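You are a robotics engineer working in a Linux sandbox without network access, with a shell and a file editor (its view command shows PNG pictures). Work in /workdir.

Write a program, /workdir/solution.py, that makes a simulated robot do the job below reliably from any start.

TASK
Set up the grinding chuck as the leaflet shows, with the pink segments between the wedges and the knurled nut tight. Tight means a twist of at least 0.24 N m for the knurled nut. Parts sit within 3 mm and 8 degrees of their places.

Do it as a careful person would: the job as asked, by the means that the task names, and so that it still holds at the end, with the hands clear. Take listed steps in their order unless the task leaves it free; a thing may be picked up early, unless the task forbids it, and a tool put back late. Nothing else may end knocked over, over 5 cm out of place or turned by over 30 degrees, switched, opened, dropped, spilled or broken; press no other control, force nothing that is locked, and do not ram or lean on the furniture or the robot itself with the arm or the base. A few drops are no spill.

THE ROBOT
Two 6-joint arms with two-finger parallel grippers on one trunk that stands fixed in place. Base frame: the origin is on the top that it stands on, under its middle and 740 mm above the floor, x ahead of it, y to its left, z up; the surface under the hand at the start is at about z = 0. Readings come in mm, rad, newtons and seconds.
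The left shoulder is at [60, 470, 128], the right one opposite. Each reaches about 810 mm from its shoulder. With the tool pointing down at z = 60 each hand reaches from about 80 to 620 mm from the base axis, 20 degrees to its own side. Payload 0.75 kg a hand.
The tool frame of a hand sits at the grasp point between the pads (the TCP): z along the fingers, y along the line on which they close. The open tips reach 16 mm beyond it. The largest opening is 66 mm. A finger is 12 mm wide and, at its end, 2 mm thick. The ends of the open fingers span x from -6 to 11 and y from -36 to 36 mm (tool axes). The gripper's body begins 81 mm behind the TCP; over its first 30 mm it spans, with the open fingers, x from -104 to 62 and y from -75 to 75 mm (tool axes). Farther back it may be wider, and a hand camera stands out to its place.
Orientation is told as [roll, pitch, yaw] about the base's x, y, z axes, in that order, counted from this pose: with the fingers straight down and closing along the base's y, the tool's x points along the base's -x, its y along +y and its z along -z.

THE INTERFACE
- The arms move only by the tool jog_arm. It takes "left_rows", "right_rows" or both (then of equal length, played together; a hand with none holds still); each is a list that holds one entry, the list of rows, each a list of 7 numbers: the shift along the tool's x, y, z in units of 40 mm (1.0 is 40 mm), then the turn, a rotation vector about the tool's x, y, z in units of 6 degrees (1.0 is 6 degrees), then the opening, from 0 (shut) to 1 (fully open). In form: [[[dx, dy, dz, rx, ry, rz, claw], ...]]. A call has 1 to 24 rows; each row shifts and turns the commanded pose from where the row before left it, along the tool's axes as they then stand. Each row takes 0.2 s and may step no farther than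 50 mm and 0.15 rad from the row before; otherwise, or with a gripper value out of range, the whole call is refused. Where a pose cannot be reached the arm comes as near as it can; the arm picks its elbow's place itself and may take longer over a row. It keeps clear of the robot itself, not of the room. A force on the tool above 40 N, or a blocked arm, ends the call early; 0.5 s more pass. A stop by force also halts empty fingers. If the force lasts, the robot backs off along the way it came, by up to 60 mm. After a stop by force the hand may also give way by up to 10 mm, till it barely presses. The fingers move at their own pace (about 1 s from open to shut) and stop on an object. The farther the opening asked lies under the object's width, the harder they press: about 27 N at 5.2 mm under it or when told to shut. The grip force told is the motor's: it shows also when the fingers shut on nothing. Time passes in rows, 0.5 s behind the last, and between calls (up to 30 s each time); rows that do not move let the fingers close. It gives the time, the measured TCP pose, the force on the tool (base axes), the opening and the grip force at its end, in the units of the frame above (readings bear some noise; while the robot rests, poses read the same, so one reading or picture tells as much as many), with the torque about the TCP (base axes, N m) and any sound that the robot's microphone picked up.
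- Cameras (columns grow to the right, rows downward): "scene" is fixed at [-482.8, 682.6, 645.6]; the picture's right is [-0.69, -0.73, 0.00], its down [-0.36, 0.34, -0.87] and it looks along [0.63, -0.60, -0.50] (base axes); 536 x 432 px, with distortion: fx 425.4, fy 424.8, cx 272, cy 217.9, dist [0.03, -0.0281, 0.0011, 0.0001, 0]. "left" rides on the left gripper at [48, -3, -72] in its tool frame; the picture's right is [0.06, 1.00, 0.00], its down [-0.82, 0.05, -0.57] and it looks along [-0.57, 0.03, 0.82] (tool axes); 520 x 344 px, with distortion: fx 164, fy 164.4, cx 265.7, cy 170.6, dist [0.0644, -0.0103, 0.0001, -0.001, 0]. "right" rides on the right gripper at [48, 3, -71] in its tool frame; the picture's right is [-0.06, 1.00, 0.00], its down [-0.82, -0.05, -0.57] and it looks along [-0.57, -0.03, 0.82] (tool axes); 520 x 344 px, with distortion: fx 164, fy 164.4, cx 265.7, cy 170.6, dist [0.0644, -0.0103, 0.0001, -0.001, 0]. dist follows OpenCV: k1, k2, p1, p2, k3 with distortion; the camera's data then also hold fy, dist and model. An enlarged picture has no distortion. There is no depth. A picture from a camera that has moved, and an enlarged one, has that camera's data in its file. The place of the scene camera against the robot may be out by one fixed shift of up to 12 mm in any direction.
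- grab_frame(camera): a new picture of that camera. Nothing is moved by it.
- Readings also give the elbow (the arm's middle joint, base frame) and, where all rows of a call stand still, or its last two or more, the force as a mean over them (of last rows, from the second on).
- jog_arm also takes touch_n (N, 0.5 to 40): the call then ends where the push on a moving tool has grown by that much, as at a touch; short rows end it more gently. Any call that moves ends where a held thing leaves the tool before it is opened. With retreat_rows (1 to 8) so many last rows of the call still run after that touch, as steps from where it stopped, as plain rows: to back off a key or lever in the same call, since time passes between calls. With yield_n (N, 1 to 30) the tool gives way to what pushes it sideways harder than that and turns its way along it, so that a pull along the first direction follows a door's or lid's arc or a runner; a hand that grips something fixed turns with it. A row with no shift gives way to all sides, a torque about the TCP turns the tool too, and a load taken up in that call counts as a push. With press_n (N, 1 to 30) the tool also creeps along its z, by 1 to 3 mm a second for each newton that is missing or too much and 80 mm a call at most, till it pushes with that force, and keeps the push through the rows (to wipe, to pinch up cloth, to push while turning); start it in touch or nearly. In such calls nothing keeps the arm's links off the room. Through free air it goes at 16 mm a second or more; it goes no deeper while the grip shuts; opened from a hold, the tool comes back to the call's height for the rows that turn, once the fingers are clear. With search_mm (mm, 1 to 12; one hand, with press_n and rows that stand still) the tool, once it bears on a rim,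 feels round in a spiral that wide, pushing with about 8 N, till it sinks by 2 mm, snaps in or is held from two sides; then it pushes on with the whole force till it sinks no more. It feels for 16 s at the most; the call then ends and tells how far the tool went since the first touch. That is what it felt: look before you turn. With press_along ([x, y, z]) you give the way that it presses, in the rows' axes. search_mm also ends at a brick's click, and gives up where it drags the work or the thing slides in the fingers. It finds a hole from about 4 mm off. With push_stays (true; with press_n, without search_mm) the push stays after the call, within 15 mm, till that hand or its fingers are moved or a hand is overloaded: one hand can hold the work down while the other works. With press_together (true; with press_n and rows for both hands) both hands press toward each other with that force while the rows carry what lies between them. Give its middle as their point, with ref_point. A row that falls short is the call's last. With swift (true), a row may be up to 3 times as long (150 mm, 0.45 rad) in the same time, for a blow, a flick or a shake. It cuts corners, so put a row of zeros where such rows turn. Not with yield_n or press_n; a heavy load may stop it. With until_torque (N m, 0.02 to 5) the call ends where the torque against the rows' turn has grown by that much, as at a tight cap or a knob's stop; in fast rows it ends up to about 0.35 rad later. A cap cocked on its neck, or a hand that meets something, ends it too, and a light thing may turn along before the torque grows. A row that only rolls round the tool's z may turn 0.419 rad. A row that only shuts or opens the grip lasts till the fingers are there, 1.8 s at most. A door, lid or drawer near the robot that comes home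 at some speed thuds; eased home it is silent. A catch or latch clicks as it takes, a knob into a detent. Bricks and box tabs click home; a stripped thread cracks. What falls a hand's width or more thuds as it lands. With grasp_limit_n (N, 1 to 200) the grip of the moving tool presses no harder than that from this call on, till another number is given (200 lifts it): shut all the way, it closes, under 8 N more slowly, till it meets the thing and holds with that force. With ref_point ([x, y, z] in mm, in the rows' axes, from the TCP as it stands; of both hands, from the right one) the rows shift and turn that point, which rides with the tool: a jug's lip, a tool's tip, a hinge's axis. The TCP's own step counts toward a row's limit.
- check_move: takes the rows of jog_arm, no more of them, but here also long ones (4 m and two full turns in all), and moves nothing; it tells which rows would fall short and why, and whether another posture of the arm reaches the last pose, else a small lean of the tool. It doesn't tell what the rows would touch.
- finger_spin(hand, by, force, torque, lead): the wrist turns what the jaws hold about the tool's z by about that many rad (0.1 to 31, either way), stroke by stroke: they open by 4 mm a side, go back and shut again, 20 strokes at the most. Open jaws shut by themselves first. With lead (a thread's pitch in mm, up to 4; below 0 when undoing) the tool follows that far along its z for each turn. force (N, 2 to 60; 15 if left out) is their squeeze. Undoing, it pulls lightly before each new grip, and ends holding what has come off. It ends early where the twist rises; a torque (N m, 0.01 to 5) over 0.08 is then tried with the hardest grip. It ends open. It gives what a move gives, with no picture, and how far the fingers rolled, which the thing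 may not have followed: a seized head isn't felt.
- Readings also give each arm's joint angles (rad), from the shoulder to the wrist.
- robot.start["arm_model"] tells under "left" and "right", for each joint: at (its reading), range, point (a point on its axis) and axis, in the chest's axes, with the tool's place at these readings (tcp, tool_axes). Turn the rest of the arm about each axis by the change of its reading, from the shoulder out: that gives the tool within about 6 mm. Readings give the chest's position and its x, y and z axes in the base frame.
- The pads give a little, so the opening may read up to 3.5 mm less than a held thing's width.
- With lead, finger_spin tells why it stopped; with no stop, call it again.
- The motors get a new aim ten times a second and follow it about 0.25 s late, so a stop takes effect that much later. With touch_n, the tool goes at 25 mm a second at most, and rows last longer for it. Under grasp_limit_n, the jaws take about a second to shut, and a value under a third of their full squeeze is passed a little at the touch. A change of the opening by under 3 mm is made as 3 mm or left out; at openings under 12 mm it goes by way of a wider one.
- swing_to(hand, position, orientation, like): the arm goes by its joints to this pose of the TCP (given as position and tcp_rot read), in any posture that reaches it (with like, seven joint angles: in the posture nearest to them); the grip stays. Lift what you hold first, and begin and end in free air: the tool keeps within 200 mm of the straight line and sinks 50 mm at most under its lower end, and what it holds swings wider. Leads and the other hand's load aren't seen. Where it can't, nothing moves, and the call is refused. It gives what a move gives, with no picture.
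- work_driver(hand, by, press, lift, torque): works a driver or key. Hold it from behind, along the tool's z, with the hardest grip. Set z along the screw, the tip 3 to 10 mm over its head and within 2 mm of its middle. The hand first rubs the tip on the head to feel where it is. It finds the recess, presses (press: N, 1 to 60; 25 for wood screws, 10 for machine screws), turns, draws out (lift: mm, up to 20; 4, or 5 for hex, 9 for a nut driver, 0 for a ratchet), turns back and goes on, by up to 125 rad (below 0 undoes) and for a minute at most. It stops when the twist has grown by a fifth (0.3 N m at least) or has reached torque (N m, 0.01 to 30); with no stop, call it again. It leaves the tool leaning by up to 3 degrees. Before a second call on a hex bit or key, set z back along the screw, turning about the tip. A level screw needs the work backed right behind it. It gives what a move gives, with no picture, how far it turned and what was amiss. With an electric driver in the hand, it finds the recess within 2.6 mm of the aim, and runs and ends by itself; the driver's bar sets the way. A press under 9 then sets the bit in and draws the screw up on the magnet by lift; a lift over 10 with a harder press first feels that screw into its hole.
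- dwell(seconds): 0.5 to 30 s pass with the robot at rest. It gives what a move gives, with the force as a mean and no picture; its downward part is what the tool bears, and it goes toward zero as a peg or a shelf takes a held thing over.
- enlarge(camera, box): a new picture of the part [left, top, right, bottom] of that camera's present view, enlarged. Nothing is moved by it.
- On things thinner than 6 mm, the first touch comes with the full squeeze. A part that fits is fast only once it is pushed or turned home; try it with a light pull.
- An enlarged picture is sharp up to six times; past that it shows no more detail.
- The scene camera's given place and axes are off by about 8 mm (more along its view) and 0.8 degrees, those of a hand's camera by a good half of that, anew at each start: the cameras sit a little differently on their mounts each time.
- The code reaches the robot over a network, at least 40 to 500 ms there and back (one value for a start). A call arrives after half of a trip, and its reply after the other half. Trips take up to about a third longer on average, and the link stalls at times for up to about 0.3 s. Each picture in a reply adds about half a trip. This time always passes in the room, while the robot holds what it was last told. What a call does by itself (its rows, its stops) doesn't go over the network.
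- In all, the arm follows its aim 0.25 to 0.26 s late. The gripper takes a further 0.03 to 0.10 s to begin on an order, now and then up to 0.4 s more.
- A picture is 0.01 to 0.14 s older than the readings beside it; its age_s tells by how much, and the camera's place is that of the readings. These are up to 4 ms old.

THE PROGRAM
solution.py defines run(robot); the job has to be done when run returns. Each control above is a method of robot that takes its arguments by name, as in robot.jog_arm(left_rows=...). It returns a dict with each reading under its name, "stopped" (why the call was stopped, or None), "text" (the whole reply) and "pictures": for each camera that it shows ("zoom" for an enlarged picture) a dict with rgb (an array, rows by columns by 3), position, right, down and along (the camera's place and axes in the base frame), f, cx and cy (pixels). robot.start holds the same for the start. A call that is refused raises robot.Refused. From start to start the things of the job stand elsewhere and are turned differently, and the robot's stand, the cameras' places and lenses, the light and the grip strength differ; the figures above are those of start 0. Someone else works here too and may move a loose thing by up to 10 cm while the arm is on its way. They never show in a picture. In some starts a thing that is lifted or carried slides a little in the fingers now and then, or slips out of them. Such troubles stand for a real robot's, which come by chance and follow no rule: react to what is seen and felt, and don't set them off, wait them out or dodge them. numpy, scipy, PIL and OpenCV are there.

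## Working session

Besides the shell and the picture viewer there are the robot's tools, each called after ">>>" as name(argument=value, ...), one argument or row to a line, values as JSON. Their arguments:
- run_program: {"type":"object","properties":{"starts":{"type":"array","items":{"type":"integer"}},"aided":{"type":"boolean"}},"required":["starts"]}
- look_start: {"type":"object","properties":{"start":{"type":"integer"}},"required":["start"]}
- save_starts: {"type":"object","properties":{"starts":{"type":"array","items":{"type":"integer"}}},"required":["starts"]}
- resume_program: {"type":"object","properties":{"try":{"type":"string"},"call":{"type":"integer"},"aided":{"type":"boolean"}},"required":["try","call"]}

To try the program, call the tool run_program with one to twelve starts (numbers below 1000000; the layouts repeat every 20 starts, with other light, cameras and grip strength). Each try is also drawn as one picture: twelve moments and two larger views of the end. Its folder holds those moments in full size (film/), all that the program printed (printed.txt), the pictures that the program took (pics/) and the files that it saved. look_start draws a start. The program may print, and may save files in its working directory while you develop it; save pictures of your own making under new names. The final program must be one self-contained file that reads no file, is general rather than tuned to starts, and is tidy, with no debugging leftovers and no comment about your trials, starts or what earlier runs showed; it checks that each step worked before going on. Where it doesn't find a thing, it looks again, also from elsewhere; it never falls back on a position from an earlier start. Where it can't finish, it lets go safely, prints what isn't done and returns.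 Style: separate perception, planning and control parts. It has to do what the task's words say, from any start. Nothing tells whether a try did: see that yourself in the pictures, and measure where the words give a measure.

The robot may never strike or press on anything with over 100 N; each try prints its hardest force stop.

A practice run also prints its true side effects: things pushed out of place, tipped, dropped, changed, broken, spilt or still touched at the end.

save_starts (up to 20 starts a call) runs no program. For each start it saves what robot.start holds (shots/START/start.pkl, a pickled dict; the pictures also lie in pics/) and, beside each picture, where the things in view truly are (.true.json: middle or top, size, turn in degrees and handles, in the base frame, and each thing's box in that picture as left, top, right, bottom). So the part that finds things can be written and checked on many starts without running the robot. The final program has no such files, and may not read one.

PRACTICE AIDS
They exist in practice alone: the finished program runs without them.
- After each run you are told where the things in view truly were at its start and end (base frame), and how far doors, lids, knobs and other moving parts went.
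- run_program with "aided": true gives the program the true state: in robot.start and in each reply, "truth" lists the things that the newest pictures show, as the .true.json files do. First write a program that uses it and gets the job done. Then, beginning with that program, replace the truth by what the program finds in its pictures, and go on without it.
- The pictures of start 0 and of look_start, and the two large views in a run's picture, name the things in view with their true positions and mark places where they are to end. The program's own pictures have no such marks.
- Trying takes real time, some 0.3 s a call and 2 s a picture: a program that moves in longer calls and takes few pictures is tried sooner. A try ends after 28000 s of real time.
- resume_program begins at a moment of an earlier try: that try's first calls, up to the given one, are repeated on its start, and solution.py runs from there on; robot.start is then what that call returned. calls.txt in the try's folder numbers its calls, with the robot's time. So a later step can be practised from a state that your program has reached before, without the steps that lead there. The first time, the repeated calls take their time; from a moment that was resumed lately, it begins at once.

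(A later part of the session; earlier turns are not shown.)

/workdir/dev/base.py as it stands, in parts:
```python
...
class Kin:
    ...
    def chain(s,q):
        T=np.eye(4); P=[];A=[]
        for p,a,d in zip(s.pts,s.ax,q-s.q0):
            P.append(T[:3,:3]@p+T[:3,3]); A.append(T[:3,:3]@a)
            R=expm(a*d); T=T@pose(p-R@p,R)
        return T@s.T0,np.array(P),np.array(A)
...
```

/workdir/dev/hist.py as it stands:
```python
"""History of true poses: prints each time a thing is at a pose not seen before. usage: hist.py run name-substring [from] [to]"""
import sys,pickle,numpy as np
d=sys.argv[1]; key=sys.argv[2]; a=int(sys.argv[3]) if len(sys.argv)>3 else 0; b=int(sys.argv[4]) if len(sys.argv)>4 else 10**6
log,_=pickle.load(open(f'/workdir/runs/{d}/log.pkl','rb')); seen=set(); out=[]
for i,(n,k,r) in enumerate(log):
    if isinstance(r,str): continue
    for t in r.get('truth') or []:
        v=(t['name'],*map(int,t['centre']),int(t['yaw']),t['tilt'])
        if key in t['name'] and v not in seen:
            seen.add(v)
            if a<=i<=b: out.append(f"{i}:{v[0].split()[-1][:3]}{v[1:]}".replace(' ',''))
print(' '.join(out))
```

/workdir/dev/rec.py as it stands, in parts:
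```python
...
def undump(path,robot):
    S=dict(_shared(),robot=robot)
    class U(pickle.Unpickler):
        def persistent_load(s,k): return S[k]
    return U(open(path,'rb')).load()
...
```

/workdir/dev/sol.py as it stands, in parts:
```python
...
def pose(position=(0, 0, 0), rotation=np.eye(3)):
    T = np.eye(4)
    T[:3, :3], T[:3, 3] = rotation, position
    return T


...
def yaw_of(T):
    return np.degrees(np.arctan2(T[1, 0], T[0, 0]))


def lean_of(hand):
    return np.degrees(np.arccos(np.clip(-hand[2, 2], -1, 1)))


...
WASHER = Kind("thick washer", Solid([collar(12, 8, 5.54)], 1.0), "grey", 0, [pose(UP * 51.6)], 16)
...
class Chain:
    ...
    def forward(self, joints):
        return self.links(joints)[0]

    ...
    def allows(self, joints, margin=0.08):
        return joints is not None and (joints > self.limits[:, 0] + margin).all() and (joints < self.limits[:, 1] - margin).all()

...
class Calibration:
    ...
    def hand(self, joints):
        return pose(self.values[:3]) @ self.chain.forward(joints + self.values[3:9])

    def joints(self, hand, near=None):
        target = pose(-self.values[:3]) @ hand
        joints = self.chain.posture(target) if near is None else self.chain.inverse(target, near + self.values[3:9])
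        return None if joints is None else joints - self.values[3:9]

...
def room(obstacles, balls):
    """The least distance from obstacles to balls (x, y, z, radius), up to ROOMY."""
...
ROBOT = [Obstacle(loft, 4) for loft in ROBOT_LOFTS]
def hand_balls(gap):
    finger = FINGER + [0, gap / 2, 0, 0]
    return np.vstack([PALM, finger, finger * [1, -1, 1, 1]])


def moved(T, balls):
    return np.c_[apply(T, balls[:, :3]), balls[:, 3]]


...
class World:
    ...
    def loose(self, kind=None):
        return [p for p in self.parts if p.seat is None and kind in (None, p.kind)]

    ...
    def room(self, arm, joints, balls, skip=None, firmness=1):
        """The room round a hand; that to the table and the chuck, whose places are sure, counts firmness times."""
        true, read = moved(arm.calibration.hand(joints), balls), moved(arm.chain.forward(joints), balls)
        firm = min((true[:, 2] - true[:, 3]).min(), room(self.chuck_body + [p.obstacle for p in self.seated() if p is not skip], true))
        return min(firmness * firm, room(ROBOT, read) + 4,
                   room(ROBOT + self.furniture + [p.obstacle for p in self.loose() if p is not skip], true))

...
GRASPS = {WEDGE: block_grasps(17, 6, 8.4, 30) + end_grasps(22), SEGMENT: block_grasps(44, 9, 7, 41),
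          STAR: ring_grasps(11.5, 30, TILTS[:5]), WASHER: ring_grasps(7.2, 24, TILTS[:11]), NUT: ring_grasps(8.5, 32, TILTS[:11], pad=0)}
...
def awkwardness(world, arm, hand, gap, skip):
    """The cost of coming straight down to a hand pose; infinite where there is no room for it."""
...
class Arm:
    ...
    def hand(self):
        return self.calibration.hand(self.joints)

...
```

View /workdir/v/b.png

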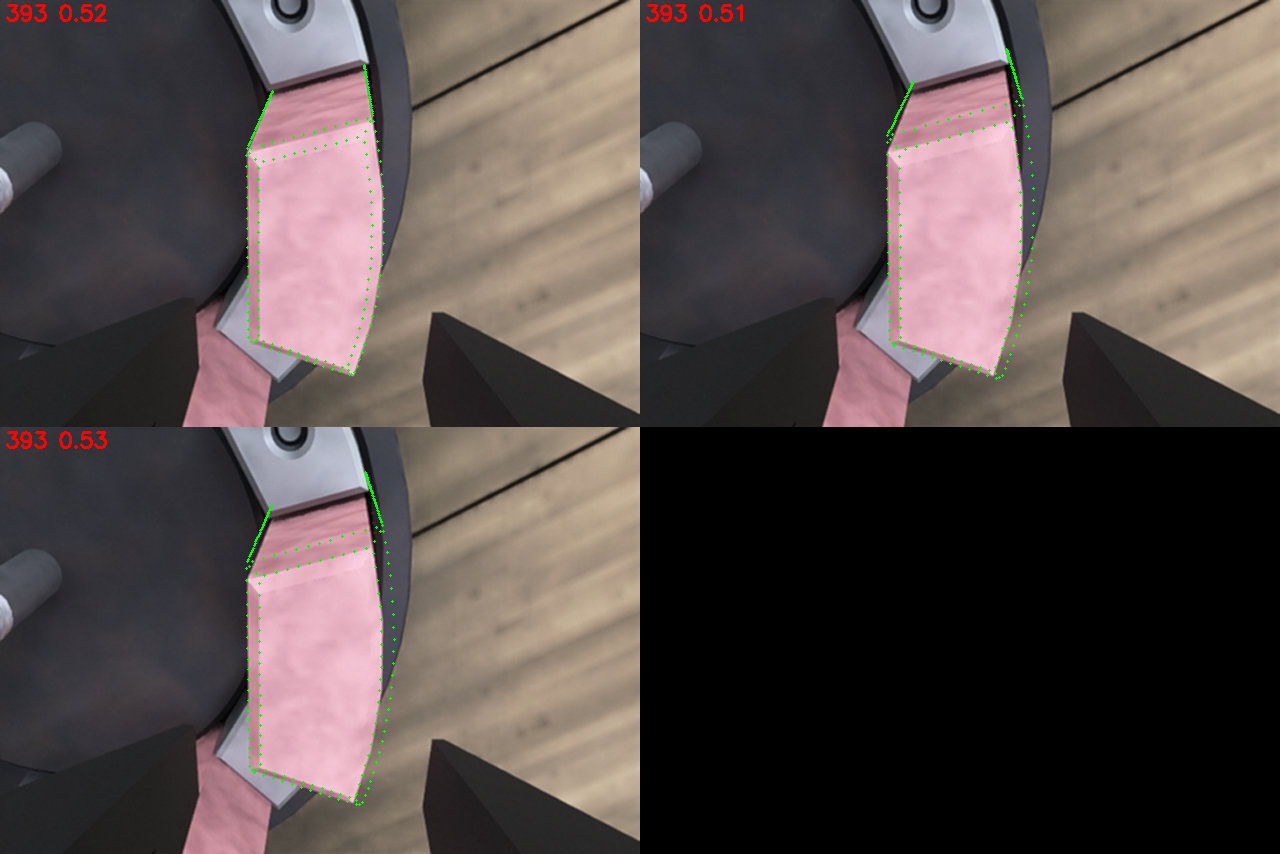

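```bash
cd /workdir; python3 dev/lg.py 020_start64 150 160 | cut -c1-200; python3 dev/hist.py 020_start64 wedge 150 175; python3 dev/lg.py 020_start64 604 613 | cut -c1-200;  python3 dev/hist.py 020_start64 star 600 640; grep -h "left the tool" runs/0*/trace.txt | cut -c1-140 | head -20;  sed -n 62,80p runs/020_start86/trace.txt | cut -c1-170; python3 dev/lg.py 020_start86 255 272 x | cut -c1-400
```

```text
151 jog r 4 [ 0.3  1.2 17.5] rz 0.01 q -0.384 M -0.02 [165.0, 0.0] t 227.9 [ -14.6 -181.    35.4] F [0.1, 2.6, 5.7] gap 34.8 0.1 ('wedge', [-1.0, -192.0, 11.0], 35.0)   
152 jog r 3 [ 1.2 -2.1  5.1] rz 0.0 q -0.387 M -0.07 [165.0, 0.0] t 229.2 [ -14.  -180.2   30.4] F [-0.6, 1.6, 6.9] gap 34.8 0.1 ('wedge', [-1.0, -192.0, 11.0], 35.0)   
153 jog r 3 [-1.5  0.9 -1.3] rz -0.0 q -0.387 M -0.02 [165.0, 0.0] t 230.6 [ -13.4 -181.1   29.2] F [1.0, -5.4, 1.5] gap 34.8 0.1 ('wedge', [-1.0, -192.0, 11.0], 35.0)   
154 jog r 2 [-1.5 -1.5 -3.5] rz -0.0 q -0.389 M 0.01 [165.0, 0.0] t 231.8 [ -13.1 -180.6   29.2] F [-0.8, 3.6, 0.1] gap 34.8 0.1 ('wedge', [-1.0, -192.0, 11.0], 35.0)   
155 jog r 2 [0. 0. 0.] rz 0.0 q -0.391 M 0.06 [165.0, 0.0] t 233.2 [ -13.3 -180.6   29.2] F [-0.5, 0.5, 0.1] gap 20.0 33.0 ('wedge', [-1.0, -192.0, 11.0], 35.0)   
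156 jog r 5 [ -4.1  -1.7 -25.9] rz -0.0 q -0.391 M 0.0 [165.0, 0.0] t 235.1 [ -13.  -181.5   48.6] F [0.5, 0.8, -10.5] gap 20.0 32.7 ('wedge', [-1.0, -193.0, 30.0], 35.0)   
158 jog r 24 [  68.2 -175.5  -58.4] rz -0.76 q -0.389 M 0.0 [165.0, 0.0] t 238.3 [  -8.3 -179.2  110. ] F [1.0, 2.7, 2.1] gap 0.0 25.6 ('wedge', [-24.0, -183.0, 10.0], 60.0) stopped in row 6 (right ha
159 jog r 2 [0. 0. 0.] rz 0.0 q -0.389 M 0.0 [165.0, 0.0] t 239.9 [  -8.3 -179.2  110. ] F [1.8, -2.0, -1.1] gap 31.1 0.1 ('wedge', [-24.0, -183.0, 10.0], 60.0)   
160 jog r 5 [ -4.7  -1.1 -27.2] rz -0.0 q -0.387 M -0.04 [165.0, 0.0] t 241.7 [  -9.7 -178.3  129.3] F [-0.5, 1.1, -9.8] gap 31.1 0.0 ('wedge', [-24.0, -183.0, 10.0], 60.0)   
156:wed(-1,-193,30,35,0) 157:wed(-1,-192,30,35,0) 158:wed(-24,-183,10,60,90)
605 jog l 4 [-0.4 -1.4 17. ] rz 0.0 q -0.211 M 0.03 [165.0, 0.0] t 864.8 [247.1 373.   28.1] F [0.5, -0.4, 6.4] gap 44.4 0.1 ('clamp', [245.0, 376.0, 8.0], -103.0)   
606 jog l 3 [0.1 0.9 4.8] rz -0.0 q -0.211 M 0.06 [165.0, 0.0] t 866.2 [247.4 373.   24.2] F [-0.1, -2.6, 8.6] gap 44.4 0.1 ('clamp', [245.0, 376.0, 8.0], -103.0)   
607 jog l 2 [-2.9  0.4 -4.4] rz 0.0 q -0.208 M 0.0 [165.0, 0.0] t 867.4 [247.7 373.8  24.1] F [4.3, -2.0, -2.7] gap 44.4 0.0 ('clamp', [245.0, 376.0, 8.0], -103.0)   
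608 jog l 2 [0. 0. 0.] rz 0.0 q -0.215 M 0.03 [165.0, 0.0] t 869.0 [247.7 373.7  24.2] F [1.6, -3.4, 0.8] gap 29.2 33.0 ('clamp', [245.0, 376.0, 8.0], -103.0)   
609 jog l 5 [ -2.2   0.8 -24.1] rz -0.0 q -0.211 M 0.02 [165.0, 0.0] t 870.8 [245.5 374.8  43.5] F [3.2, -0.1, -14.2] gap 29.2 32.4 ('clamp', [243.0, 378.0, 27.0], -103.0)   
611 jog l 24 [-285.  -205.6  -85.5] rz 0.8 q -0.204 M -0.02 [165.0, 0.0] t 873.9 [244.6 374.5 130.6] F [-1.7, 1.1, 0.9] gap 0.0 26.0 ('clamp', [242.0, 378.0, 8.0], -103.0) stopped in row 6 (left hand)
612 jog l 2 [0. 0. 0.] rz 0.0 q -0.204 M -0.04 [165.0, 0.0] t 875.7 [244.6 374.5 130.6] F [-1.7, 0.6, 1.7] gap 40.0 0.1 ('clamp', [242.0, 378.0, 8.0], -103.0)   
613 jog l 4 [ -3.3  -0.9 -23. ] rz 0.01 q -0.204 M 0.05 [165.0, 0.0] t 877.3 [245.9 373.  147.7] F [3.0, -0.4, -9.4] gap 40.0 0.0 ('clamp', [242.0, 378.0, 8.0], -103.0)   
609:cla(243,378,27,-103,0) 611:cla(242,378,8,-103,0) 629:cla(242,379,8,-103,0) 630:cla(242,379,26,-103,0) 632:cla(169,23,114,-150,1) 633:cla(166,2,89,-151,1) 636:cla(165,1,94,-150,1) 637:cla(165,-1,94,-150,1) 639:cla(165,0,94,-150,1) 640:cla(165,0,89,-150,1)
90  STOP stopped in row 5 (right hand): the held thing left the tool; the commanded pose is now the measured one [1.6, 3.2, 1.0]
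90 TROUBLE in pick : the right arm stopped: stopped in row 5 (right hand): the held thing left the tool; the commanded pose is now the measu
107  STOP stopped in row 5 (right hand): the held thing left the tool; the commanded pose is now the measured one [1.5, 3.5, 2.5]
107 TROUBLE in pick : the right arm stopped: stopped in row 5 (right hand): the held thing left the tool; the commanded pose is now the meas
224  STOP stopped in row 5 (right hand): the held thing left the tool; the commanded pose is now the measured one [-2.7, 0.6, 0.2]
224 TROUBLE in pick : the right arm stopped: stopped in row 5 (right hand): the held thing left the tool; the commanded pose is now the meas
319  STOP stopped in row 7 (right hand): the held thing left the tool; the commanded pose is now the measured one [2.5, 1.5, 2.6]
319 TROUBLE in travel : the right arm stopped: stopped in row 7 (right hand): the held thing left the tool; the commanded pose is now the me
674  STOP stopped in row 1 (right hand): the held thing left the tool; the commanded  [-0.2, -1.1, -1.3] [173.8   3.9  84.6]
158  STOP stopped in row 6 (right hand): the held thing left the tool; the commanded  [1.0, 2.7, 2.1] [  -3.3 -186.5  108.3]
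158 TROUBLE in travel : the right arm stopped in row 6 (right hand): the held thing left the tool score 0.79
611  STOP stopped in row 6 (left hand): the held thing left the tool; the commanded p [-1.7, 1.1, 0.9] [244.7 374.  129.7]
611 TROUBLE in travel : the left arm stopped in row 6 (left hand): the held thing left the tool score 0.63
736  STOP stopped in row 4 (right hand): the held thing left the tool; the commanded  [-0.7, -5.3, -1.6] [164.3  -4.1 117.3]
736 TROUBLE in travel : the right arm stopped in row 4 (right hand): the held thing left the tool score 0.44
598  STOP stopped in row 9 (right hand): the held thing left the tool; the commanded  [-2.8, -10.0, -3.8] [179.5  -3.4  84.7]
625  STOP stopped in row 2 (right hand): the held thing left the tool; the commanded  [-0.1, -1.1, -1.4] [171.3   1.8  84.1]
240  held 0.84 [ 0.3  0.  -0.1  0.2  0.  -0.4] 20.1
240  aim [-1.4 -0.5 26.2  0.9  0.3 -0.1] chuck 0.61 [ 1.2 -0.1  0.5 -0.5 -0.2  0.1]
243  held 0.84 [ 0.3  0.  -0.1  0.1  0.  -0.4] 20.1
243  aim [-0.2 -0.2 22.1 -0.3 -0.3  0.2] chuck 0.62 [ 1.5 -0.1  0.5 -0.4 -0.3  0.1]
248  lower -0.7 [1.8, 5.5, 9.6]
250  held 0.85 [ 0.3  0.  -0.1  0.1 -0.1 -0.4] 20.1
250  aim [-0.2 -0.2 -0.6  0.2 -0.1  0.1] chuck 0.66 [ 1.7 -0.3  0.4 -0.5 -0.1  0. ]
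255  released 0.85 [-0.  -0.5 -0.1  0.4  0.1 -0. ]
255 == steel wedge right seat None tilt 35 35 width 30 from [ 25.8 -78.1   8.1] up 1.0 t 308
259  part 0.76 [-0.2 -1.5  1.5 -0.1  0.  -0.1]
262  part 0.79 [-0.3 -3.  -0.3 -0.3  0.  -0.3]
269 TROUBLE in jog : the right arm fell short of its target score 0.79
269  recover 28.6 True
270 TROUBLE in jog : the right arm fell short of its target score 0.79
271 TROUBLE in jog : the right arm fell short of its target score 0.79
271 Traceback (most recent call last):
  File "/workdir/dev/tr.py", line 63, in run
    try: (job or sol.run)(r)
         ~~~~~~~~~~~~~~~~^^^
256 jog r 2 [0. 0. 0.] rz 0.0 q 0.162 M 0.0 [165.0, 0.0] t 310.6 [214.8 -17.7  85.2] F [1.8, 5.5, -5.3] gap 43.9 0.0 ('wedge', [217.0, -30.0, 25.0], -30.0)   time_s: 310.6
257 jog r 14 [ 83.6 191.5 -34.1] rz -0.6 q -0.068 M 0.01 [165.0, 0.0] t 314.0 [ 17.  -67.2  96.2] F [-2.5, 14.9, -1.0] gap 43.9 0.1 ('wedge', [27.0, -79.0, 11.0], 97.0)   time_s: 314.0
260 check_move right
261 jog r 7 [38.5  2.6 47.2] rz 0.0 q -0.033 M 0.03 [165.0, 0.0] t 316.4 [ 18.3 -69.4  45.6] F [-0.2, 2.6, 6.3] gap 43.9 0.1 ('wedge', [27.0, -79.0, 11.0], 97.0)   time_s: 316.4
263 jog r 3 [-5.2 -2.7 -0. ] rz 0.0 q -0.068 M -0.08 [165.0, 0.0] t 317.6 [ 18.5 -69.8  45.1] F [1.6, -12.9, 2.2] gap 43.9 0.1 ('wedge', [27.0, -79.0, 11.0], 97.0)   time_s: 317.6
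264 jog r 3 [-2.1 -1.  -3.5] rz -0.01 q -0.07 M -0.05 [165.0, 0.0] t 318.8 [ 19.1 -68.5  45.8] F [0.7, 1.6, -2.3] gap 43.9 0.0 ('wedge', [27.0, -79.0, 11.0], 97.0)   time_s: 318.8
265 jog r 4 [15.7  1.7 14.8] rz -0.0 q -0.075 M 0.07 [165.0, 0.0] t 320.2 [ 20.5 -67.8  32.9] F [-0.2, 2.5, 8.1] gap 43.9 0.1 ('wedge', [27.0, -79.0, 11.0], 97.0)   time_s: 320.2
266 jog r 3 [3.2 3.1 4. ] rz -0.01 q -0.031 M 0.07 [165.0, 0.0] t 321.4 [ 18.7 -68.3  27.7] F [-2.0, 3.2, 7.3] gap 43.9 0.1 ('wedge', [27.0, -79.0, 11.0], 97.0)   time_s: 321.4
267 jog r 2 [-8.  -1.4 -3.8] rz -0.0 q -0.021 M 0.0 [165.0, 0.0] t 322.3 [ 18.9 -68.4  27.6] F [-1.5, 0.8, 0.4] gap 43.9 0.1 ('wedge', [27.0, -79.0, 11.0], 97.0)   time_s: 322.3
268 jog r 2 [0. 0. 0.] rz 0.0 q -0.033 M 0.04 [165.0, 0.0] t 323.5 [ 19.  -68.   27.8] F [-1.7, 0.8, 0.2] gap 28.6 33.0 ('wedge', [24.0, -80.0, 11.0], 102.0)   time_s: 323.5
269 jog r 5 [-19.7  -3.2 -19.7] rz 0.0 q -0.037 M -0.05 [165.0, 0.0] t 324.3 [ 18.7 -68.2  27.7] F [1.8, -2.1, -4.9] gap 28.6 33.6 ('wedge', [24.0, -80.0, 11.0], 102.0)   time_s: 324.3
270 jog r 5 [-22.5  -3.4 -23.8] rz 0.0 q -0.037 M -0.08 [165.0, 0.0] t 325.0 [ 18.7 -68.   27.9] F [1.0, -1.8, -4.9] gap 28.6 32.8 ('wedge', [24.0, -80.0, 11.0], 102.0)   time_s: 325.0
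271 jog r 24 [  26.2 -170.2 -224.7] rz 0.01 q -0.037 M -0.07 [165.0, 0.0] t 325.9 [ 18.7 -67.9  28.1] F [1.9, -0.9, -5.0] gap 28.6 32.8 ('wedge', [24.0, -80.0, 11.0], 102.0)   time_s: 325.9
```

```bash
cd /workdir; python3 - <<'E'
import pickle,numpy as np
log,_=pickle.load(open('/workdir/runs/020_start86/log.pkl','rb'))
for i in (260,267,269,270):
    n,k,r=log[i]; t=r['text']; print(i,n,np.round(list(k.values())[0][0],3).tolist()); print('   ',[l for l in t.split('\n') if not l.startswith(('left_','right_','chest','time','truth'))][:3], r.get('right_tcp_rot'))
E
python3 dev/hist.py 020_start83 washer; tail -12 runs/020_start83/trace.txt | cut -c1-200; cat dev/u6.py; ls dev
```

```text
260 check_move [[0.14, 0.015, 0.217, -0.015, 0.02, -0.006, 0.668], [0.146, 0.015, 0.211, -0.013, 0.02, -0.005, 0.668], [0.151, 0.014, 0.204, -0.012, 0.02, -0.005, 0.668], [0.156, 0.013, 0.198, -0.01, 0.02, -0.004, 0.668], [0.162, 0.013, 0.191, -0.008, 0.02, -0.003, 0.668], [0.166, 0.012, 0.184, -0.006, 0.021, -0.003, 0.668], [0.171, 0.012, 0.177, -0.005, 0.021, -0.002, 0.668], [0.175, 0.011, 0.17, -0.003, 0.021, -0.002, 0.668]]
    ['every row is in reach'] None
267 jog_arm [[-0.2, -0.035, -0.094, 0.033, -0.2, -0.001, 0.668], [0.0, 0.0, 0.0, 0.0, 0.0, 0.0, 0.668]]
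    ["right joints allow a turn about the tool's z of: [0.175, -0.349]"] [-0.077, -0.632, 1.798]
269 jog_arm [[-0.193, -0.029, -0.091, 0.011, -0.187, 0.012, 0.0], [-0.103, -0.018, -0.131, 0.014, 0.001, 0.001, 0.0], [-0.1, -0.017, -0.134, 0.013, 0.001, 0.001, 0.0], [-0.098, -0.017, -0.137, 0.012, 0.001, 0.001, 0.0], [0.0, 0.0, 0.0, 0.0, 0.0, 0.0, 0.0]]
    ["right hand out of reach, approached as far as the arm can: row 1 (row 1: the arm would meet the robot's body; short by 5.0 mm and 0.017 rad)", "right joints allow a turn about the tool's z of: [0.0, -0.175]"] [-0.077, -0.632, 1.8]
270 jog_arm [[-0.187, -0.02, -0.093, 0.019, -0.17, -0.005, 0.0], [-0.129, -0.022, -0.163, 0.016, 0.001, 0.001, 0.0], [-0.125, -0.022, -0.167, 0.016, 0.001, 0.002, 0.0], [-0.121, -0.022, -0.172, 0.015, 0.001, 0.002, 0.0], [0.0, 0.0, 0.0, 0.0, 0.0, 0.0, 0.0]]
    ["right hand out of reach, approached as far as the arm can: row 1 (row 1: the arm would meet the robot's body; short by 8.0 mm and 0.017 rad)", "right joints allow a turn about the tool's z of: [0.0, -0.175]"] [-0.078, -0.632, 1.8]
0:was(-12,-88,4,11,0)
528  aim [ 1.7  0.3 50.   0.2  0.2 -0. ] chuck 0.56 [-0.   0.4 -0.6 -0.1  0.1  0.2]
532  held 0.65 [ 0.1 -0.1  0.5  0.1 -0.1  0.6] 29.4
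532  aim [-0.1 -0.1 50.1  0.2  0.2 -0.1] chuck 0.57 [-0.   0.4 -0.7 -0.2  0.1  0.2]
542  lower 0.2 [3.2, -11.5, 13.0]
544  held 0.67 [-0.1  0.1  0.9  0.2 -0.2  0.7] 29.4
544  aim [-0.1  0.2  0.4  0.1 -0.9  0.7] chuck 0.36 [-0.2  0.5 -0.4  0.3  0.8 -0.4]
549  released 0.66 [ 0.2  0.2  0.5  0.1 -0.4  0.8]
549 == thick washer right seat 0 tilt 24 24 width 24 from [ -9.7 -86.6   4.7] up 1.0 t 673
556  part 0.72 [-0.3 -0.3 -0.5 -0.   0.2 -0.3]
559 TROUBLE in see_part : there is less room round the thick washer than it seemed score 0.78
559  recover 37.9 False
565 end t 709 cpu 38
from load import *
# planning on the true layouts
for s in map(int,sys.argv[1:]):
    class R: start=pickle.load(open(f'/workdir/shots/{s}/start.pkl','rb'))
    arms=[Arm(R,x) for x in('right','left')]; w=World(); T=lay.truth(s); P=lambda t:yawed(t['yaw'],[*t['centre'][:2],0])
    w.furnish(yawed(s*7,[165,-50*(s in(8,10)),0]),([P(t)@yawed(90)@pose([-96.5,0,0]) for t in T if t['name']=='leaflet']+[pose([275,0,0])])[0])
    w.parts=[Part(SH[t['name']],P(t)) for t in T if t['name'] in SH]; out=[]; t0=time.time(); tr=0
    for a in arms: a.joints=a.calibration.joints(hand_down([175,a.sign*330,250],-a.sign*90))
    for kind in KINDS:
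        for _ in range(9):
            if not w.loose(kind): break
            try:
                p=plan_transfer(w,arms,kind); a=p.arm; a.gap=p.grasp.width+14; t1=time.time()
                H=p.start@p.grasp.hand; r1=plan_route(w,a,raised(H,max(45,100-H[2,3]))); w.parts.remove(p.part); a.gap=p.grasp.width
                a.joints=a.calibration.joints(raised(H,25)); r2=plan_route(w,a,raised(p.goal@p.grasp.hand,kind.entry+9),apply(inv(p.grasp.hand),kind.solid.points[::4])); tr+=time.time()-t1
            except Trouble as e: out.append(f'FAIL {e} {[(q.pose[:2,3],yaw_of(q.pose)) for q in w.loose(kind)]} {p.seat} {lean_of(p.grasp.hand)}'); break
            w.parts.append(Part(kind,p.goal,p.seat)); a.joints=a.calibration.joints(raised(p.goal@p.grasp.hand,50))
            top=max(a.calibration.hand(q)[2,3] for q in r2)-p.grasp.hand[2,3]
            out.append(f"{kind.name.split()[1][:2]}{p.cost:.0f}"+(f"/t{lean_of(p.grasp.hand):.0f}" if lean_of(p.grasp.hand)>1 else '')+('' if p.seat is not None else 'STAGE')+('E' if p.grasp.cost>13.9 else '')+f"h{top:.0f}")
    print(s,' '.join(out),round(time.time()-t0,1),round(tr,1))
__pycache__
an1.py
an2.py
an3.py
an4.py
an5.py
ba.py
base.py
build.py
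cal_004_start0.pkl
cal_004_start3.pkl
cal_1.pkl
cal_22.pkl
cal_25.pkl
cal_26.pkl
cal_27.pkl
cal_29.pkl
cal_3.pkl
cal_30.pkl
cal_34.pkl
cal_35.pkl
cal_37.pkl
cal_38.pkl
det.py
ed.py
edge.pkl
hist.py
lay.py
lg.py
load.py
load2.py
nut56.pkl
pl.py
prep_011_start40.pkl
prep_011_start42.pkl
prep_011_start44.pkl
prep_011_start48.pkl
prep_011_start51.pkl
prep_011_start57.pkl
rec.py
rp.py
sol.py
t1.py
t2.py
t3.py
t4.py
t5.py
t6.py
t7.py
t8.py
t9.py
tr.py
u1.py
u10.py
u2.py
u3.py
u4.py
u5.py
u6.py
u7.py
u8.py
u9.py
v1.py
v2.py
v3.py
v4.py
v5.py
v6.py
v7.py
v8.py
vis.py
vw.py
x1.py
x2.py
x3.py
x4.py
x5.py
```

```bash
cd /workdir/dev; cat > w1.py <<'E'
import rec, sol, sys
from sol import *
np.set_printoptions(precision=2,suppress=True,linewidth=200)
L=rec.undump('/workdir/runs/020_start83/state_end.pkl',None); w=L.world; a=L.arms[0]
p=w.loose(WASHER)[0]; print(p.pose[:3,3], a.chain.limits.T, a.calibration.values)
for g in GRASPS[WASHER]:
    H=p.pose@g.hand; q=a.calibration.joints(H)
    if q is None or lean_of(H)>50: continue
    b=hand_balls(g.width+14); true,read=moved(a.calibration.hand(q),b),moved(a.chain.forward(q),b)
    r=[room([o],true) for o in ROBOT[:3]]+[room([o],read)+4 for o in ROBOT[:3]]
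    if min(r)>-6: print(round(yaw_of(H)),round(lean_of(H)),H[:3,2],q,a.chain.allows(q,.2),np.array(r),round((true[:,2]-true[:,3]).min(),1),awkwardness(w,a,H,g.width+14,p), round(awkwardness(w,a,w.chuck@WASHER.seats[0]@g.hand,34,p)))
E
OMP_NUM_THREADS=1 timeout 300 python3 w1.py
```

```text
[ -9.3  -87.21  -1.61] [[-3.05 -1.82  0.03 -3.05 -1.83 -3.05]
 [ 3.05  1.22  3.11  3.05  2.2   3.05]] [ 0.25 -1.03  0.27 -0.01 -0.01 -0.    0.05 -0.02  0.04  3.15 -1.    0.87  0.01 -0.01 -0.  ]
-151 24 [ 0.35  0.2  -0.92] [ 1.97  0.3   1.99 -0.59  0.9   1.76] True [10.   -3.39 10.   14.    0.09 14.  ] -1.1 inf 4
-151 35 [ 0.49  0.28 -0.82] [ 2.06  0.34  2.02 -0.83  0.96  2.02] True [10.    4.99 10.   14.    7.87 14.  ] -1.5 inf 7Traceback (most recent call last):
  File "/workdir/dev/w1.py", line 11, in <module>
    if min(r)>-6: print(round(yaw_of(H)),round(lean_of(H)),H[:3,2],q,a.chain.allows(q,.2),np.array(r),round((true[:,2]-true[:,3]).min(),1),awkwardness(w,a,H,g.width+14,p), round(awkwardness(w,a,w.chuck@WASHER.seats[0]@g.hand,34,p)))
                                                                                                                                                                            ~~~~~^^^^^^^^^^^^^^^^^^^^^^^^^^^^^^^^^^^^^^^^^^^^^^^^^^^^^^
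OverflowError: cannot convert float infinity to integer
```

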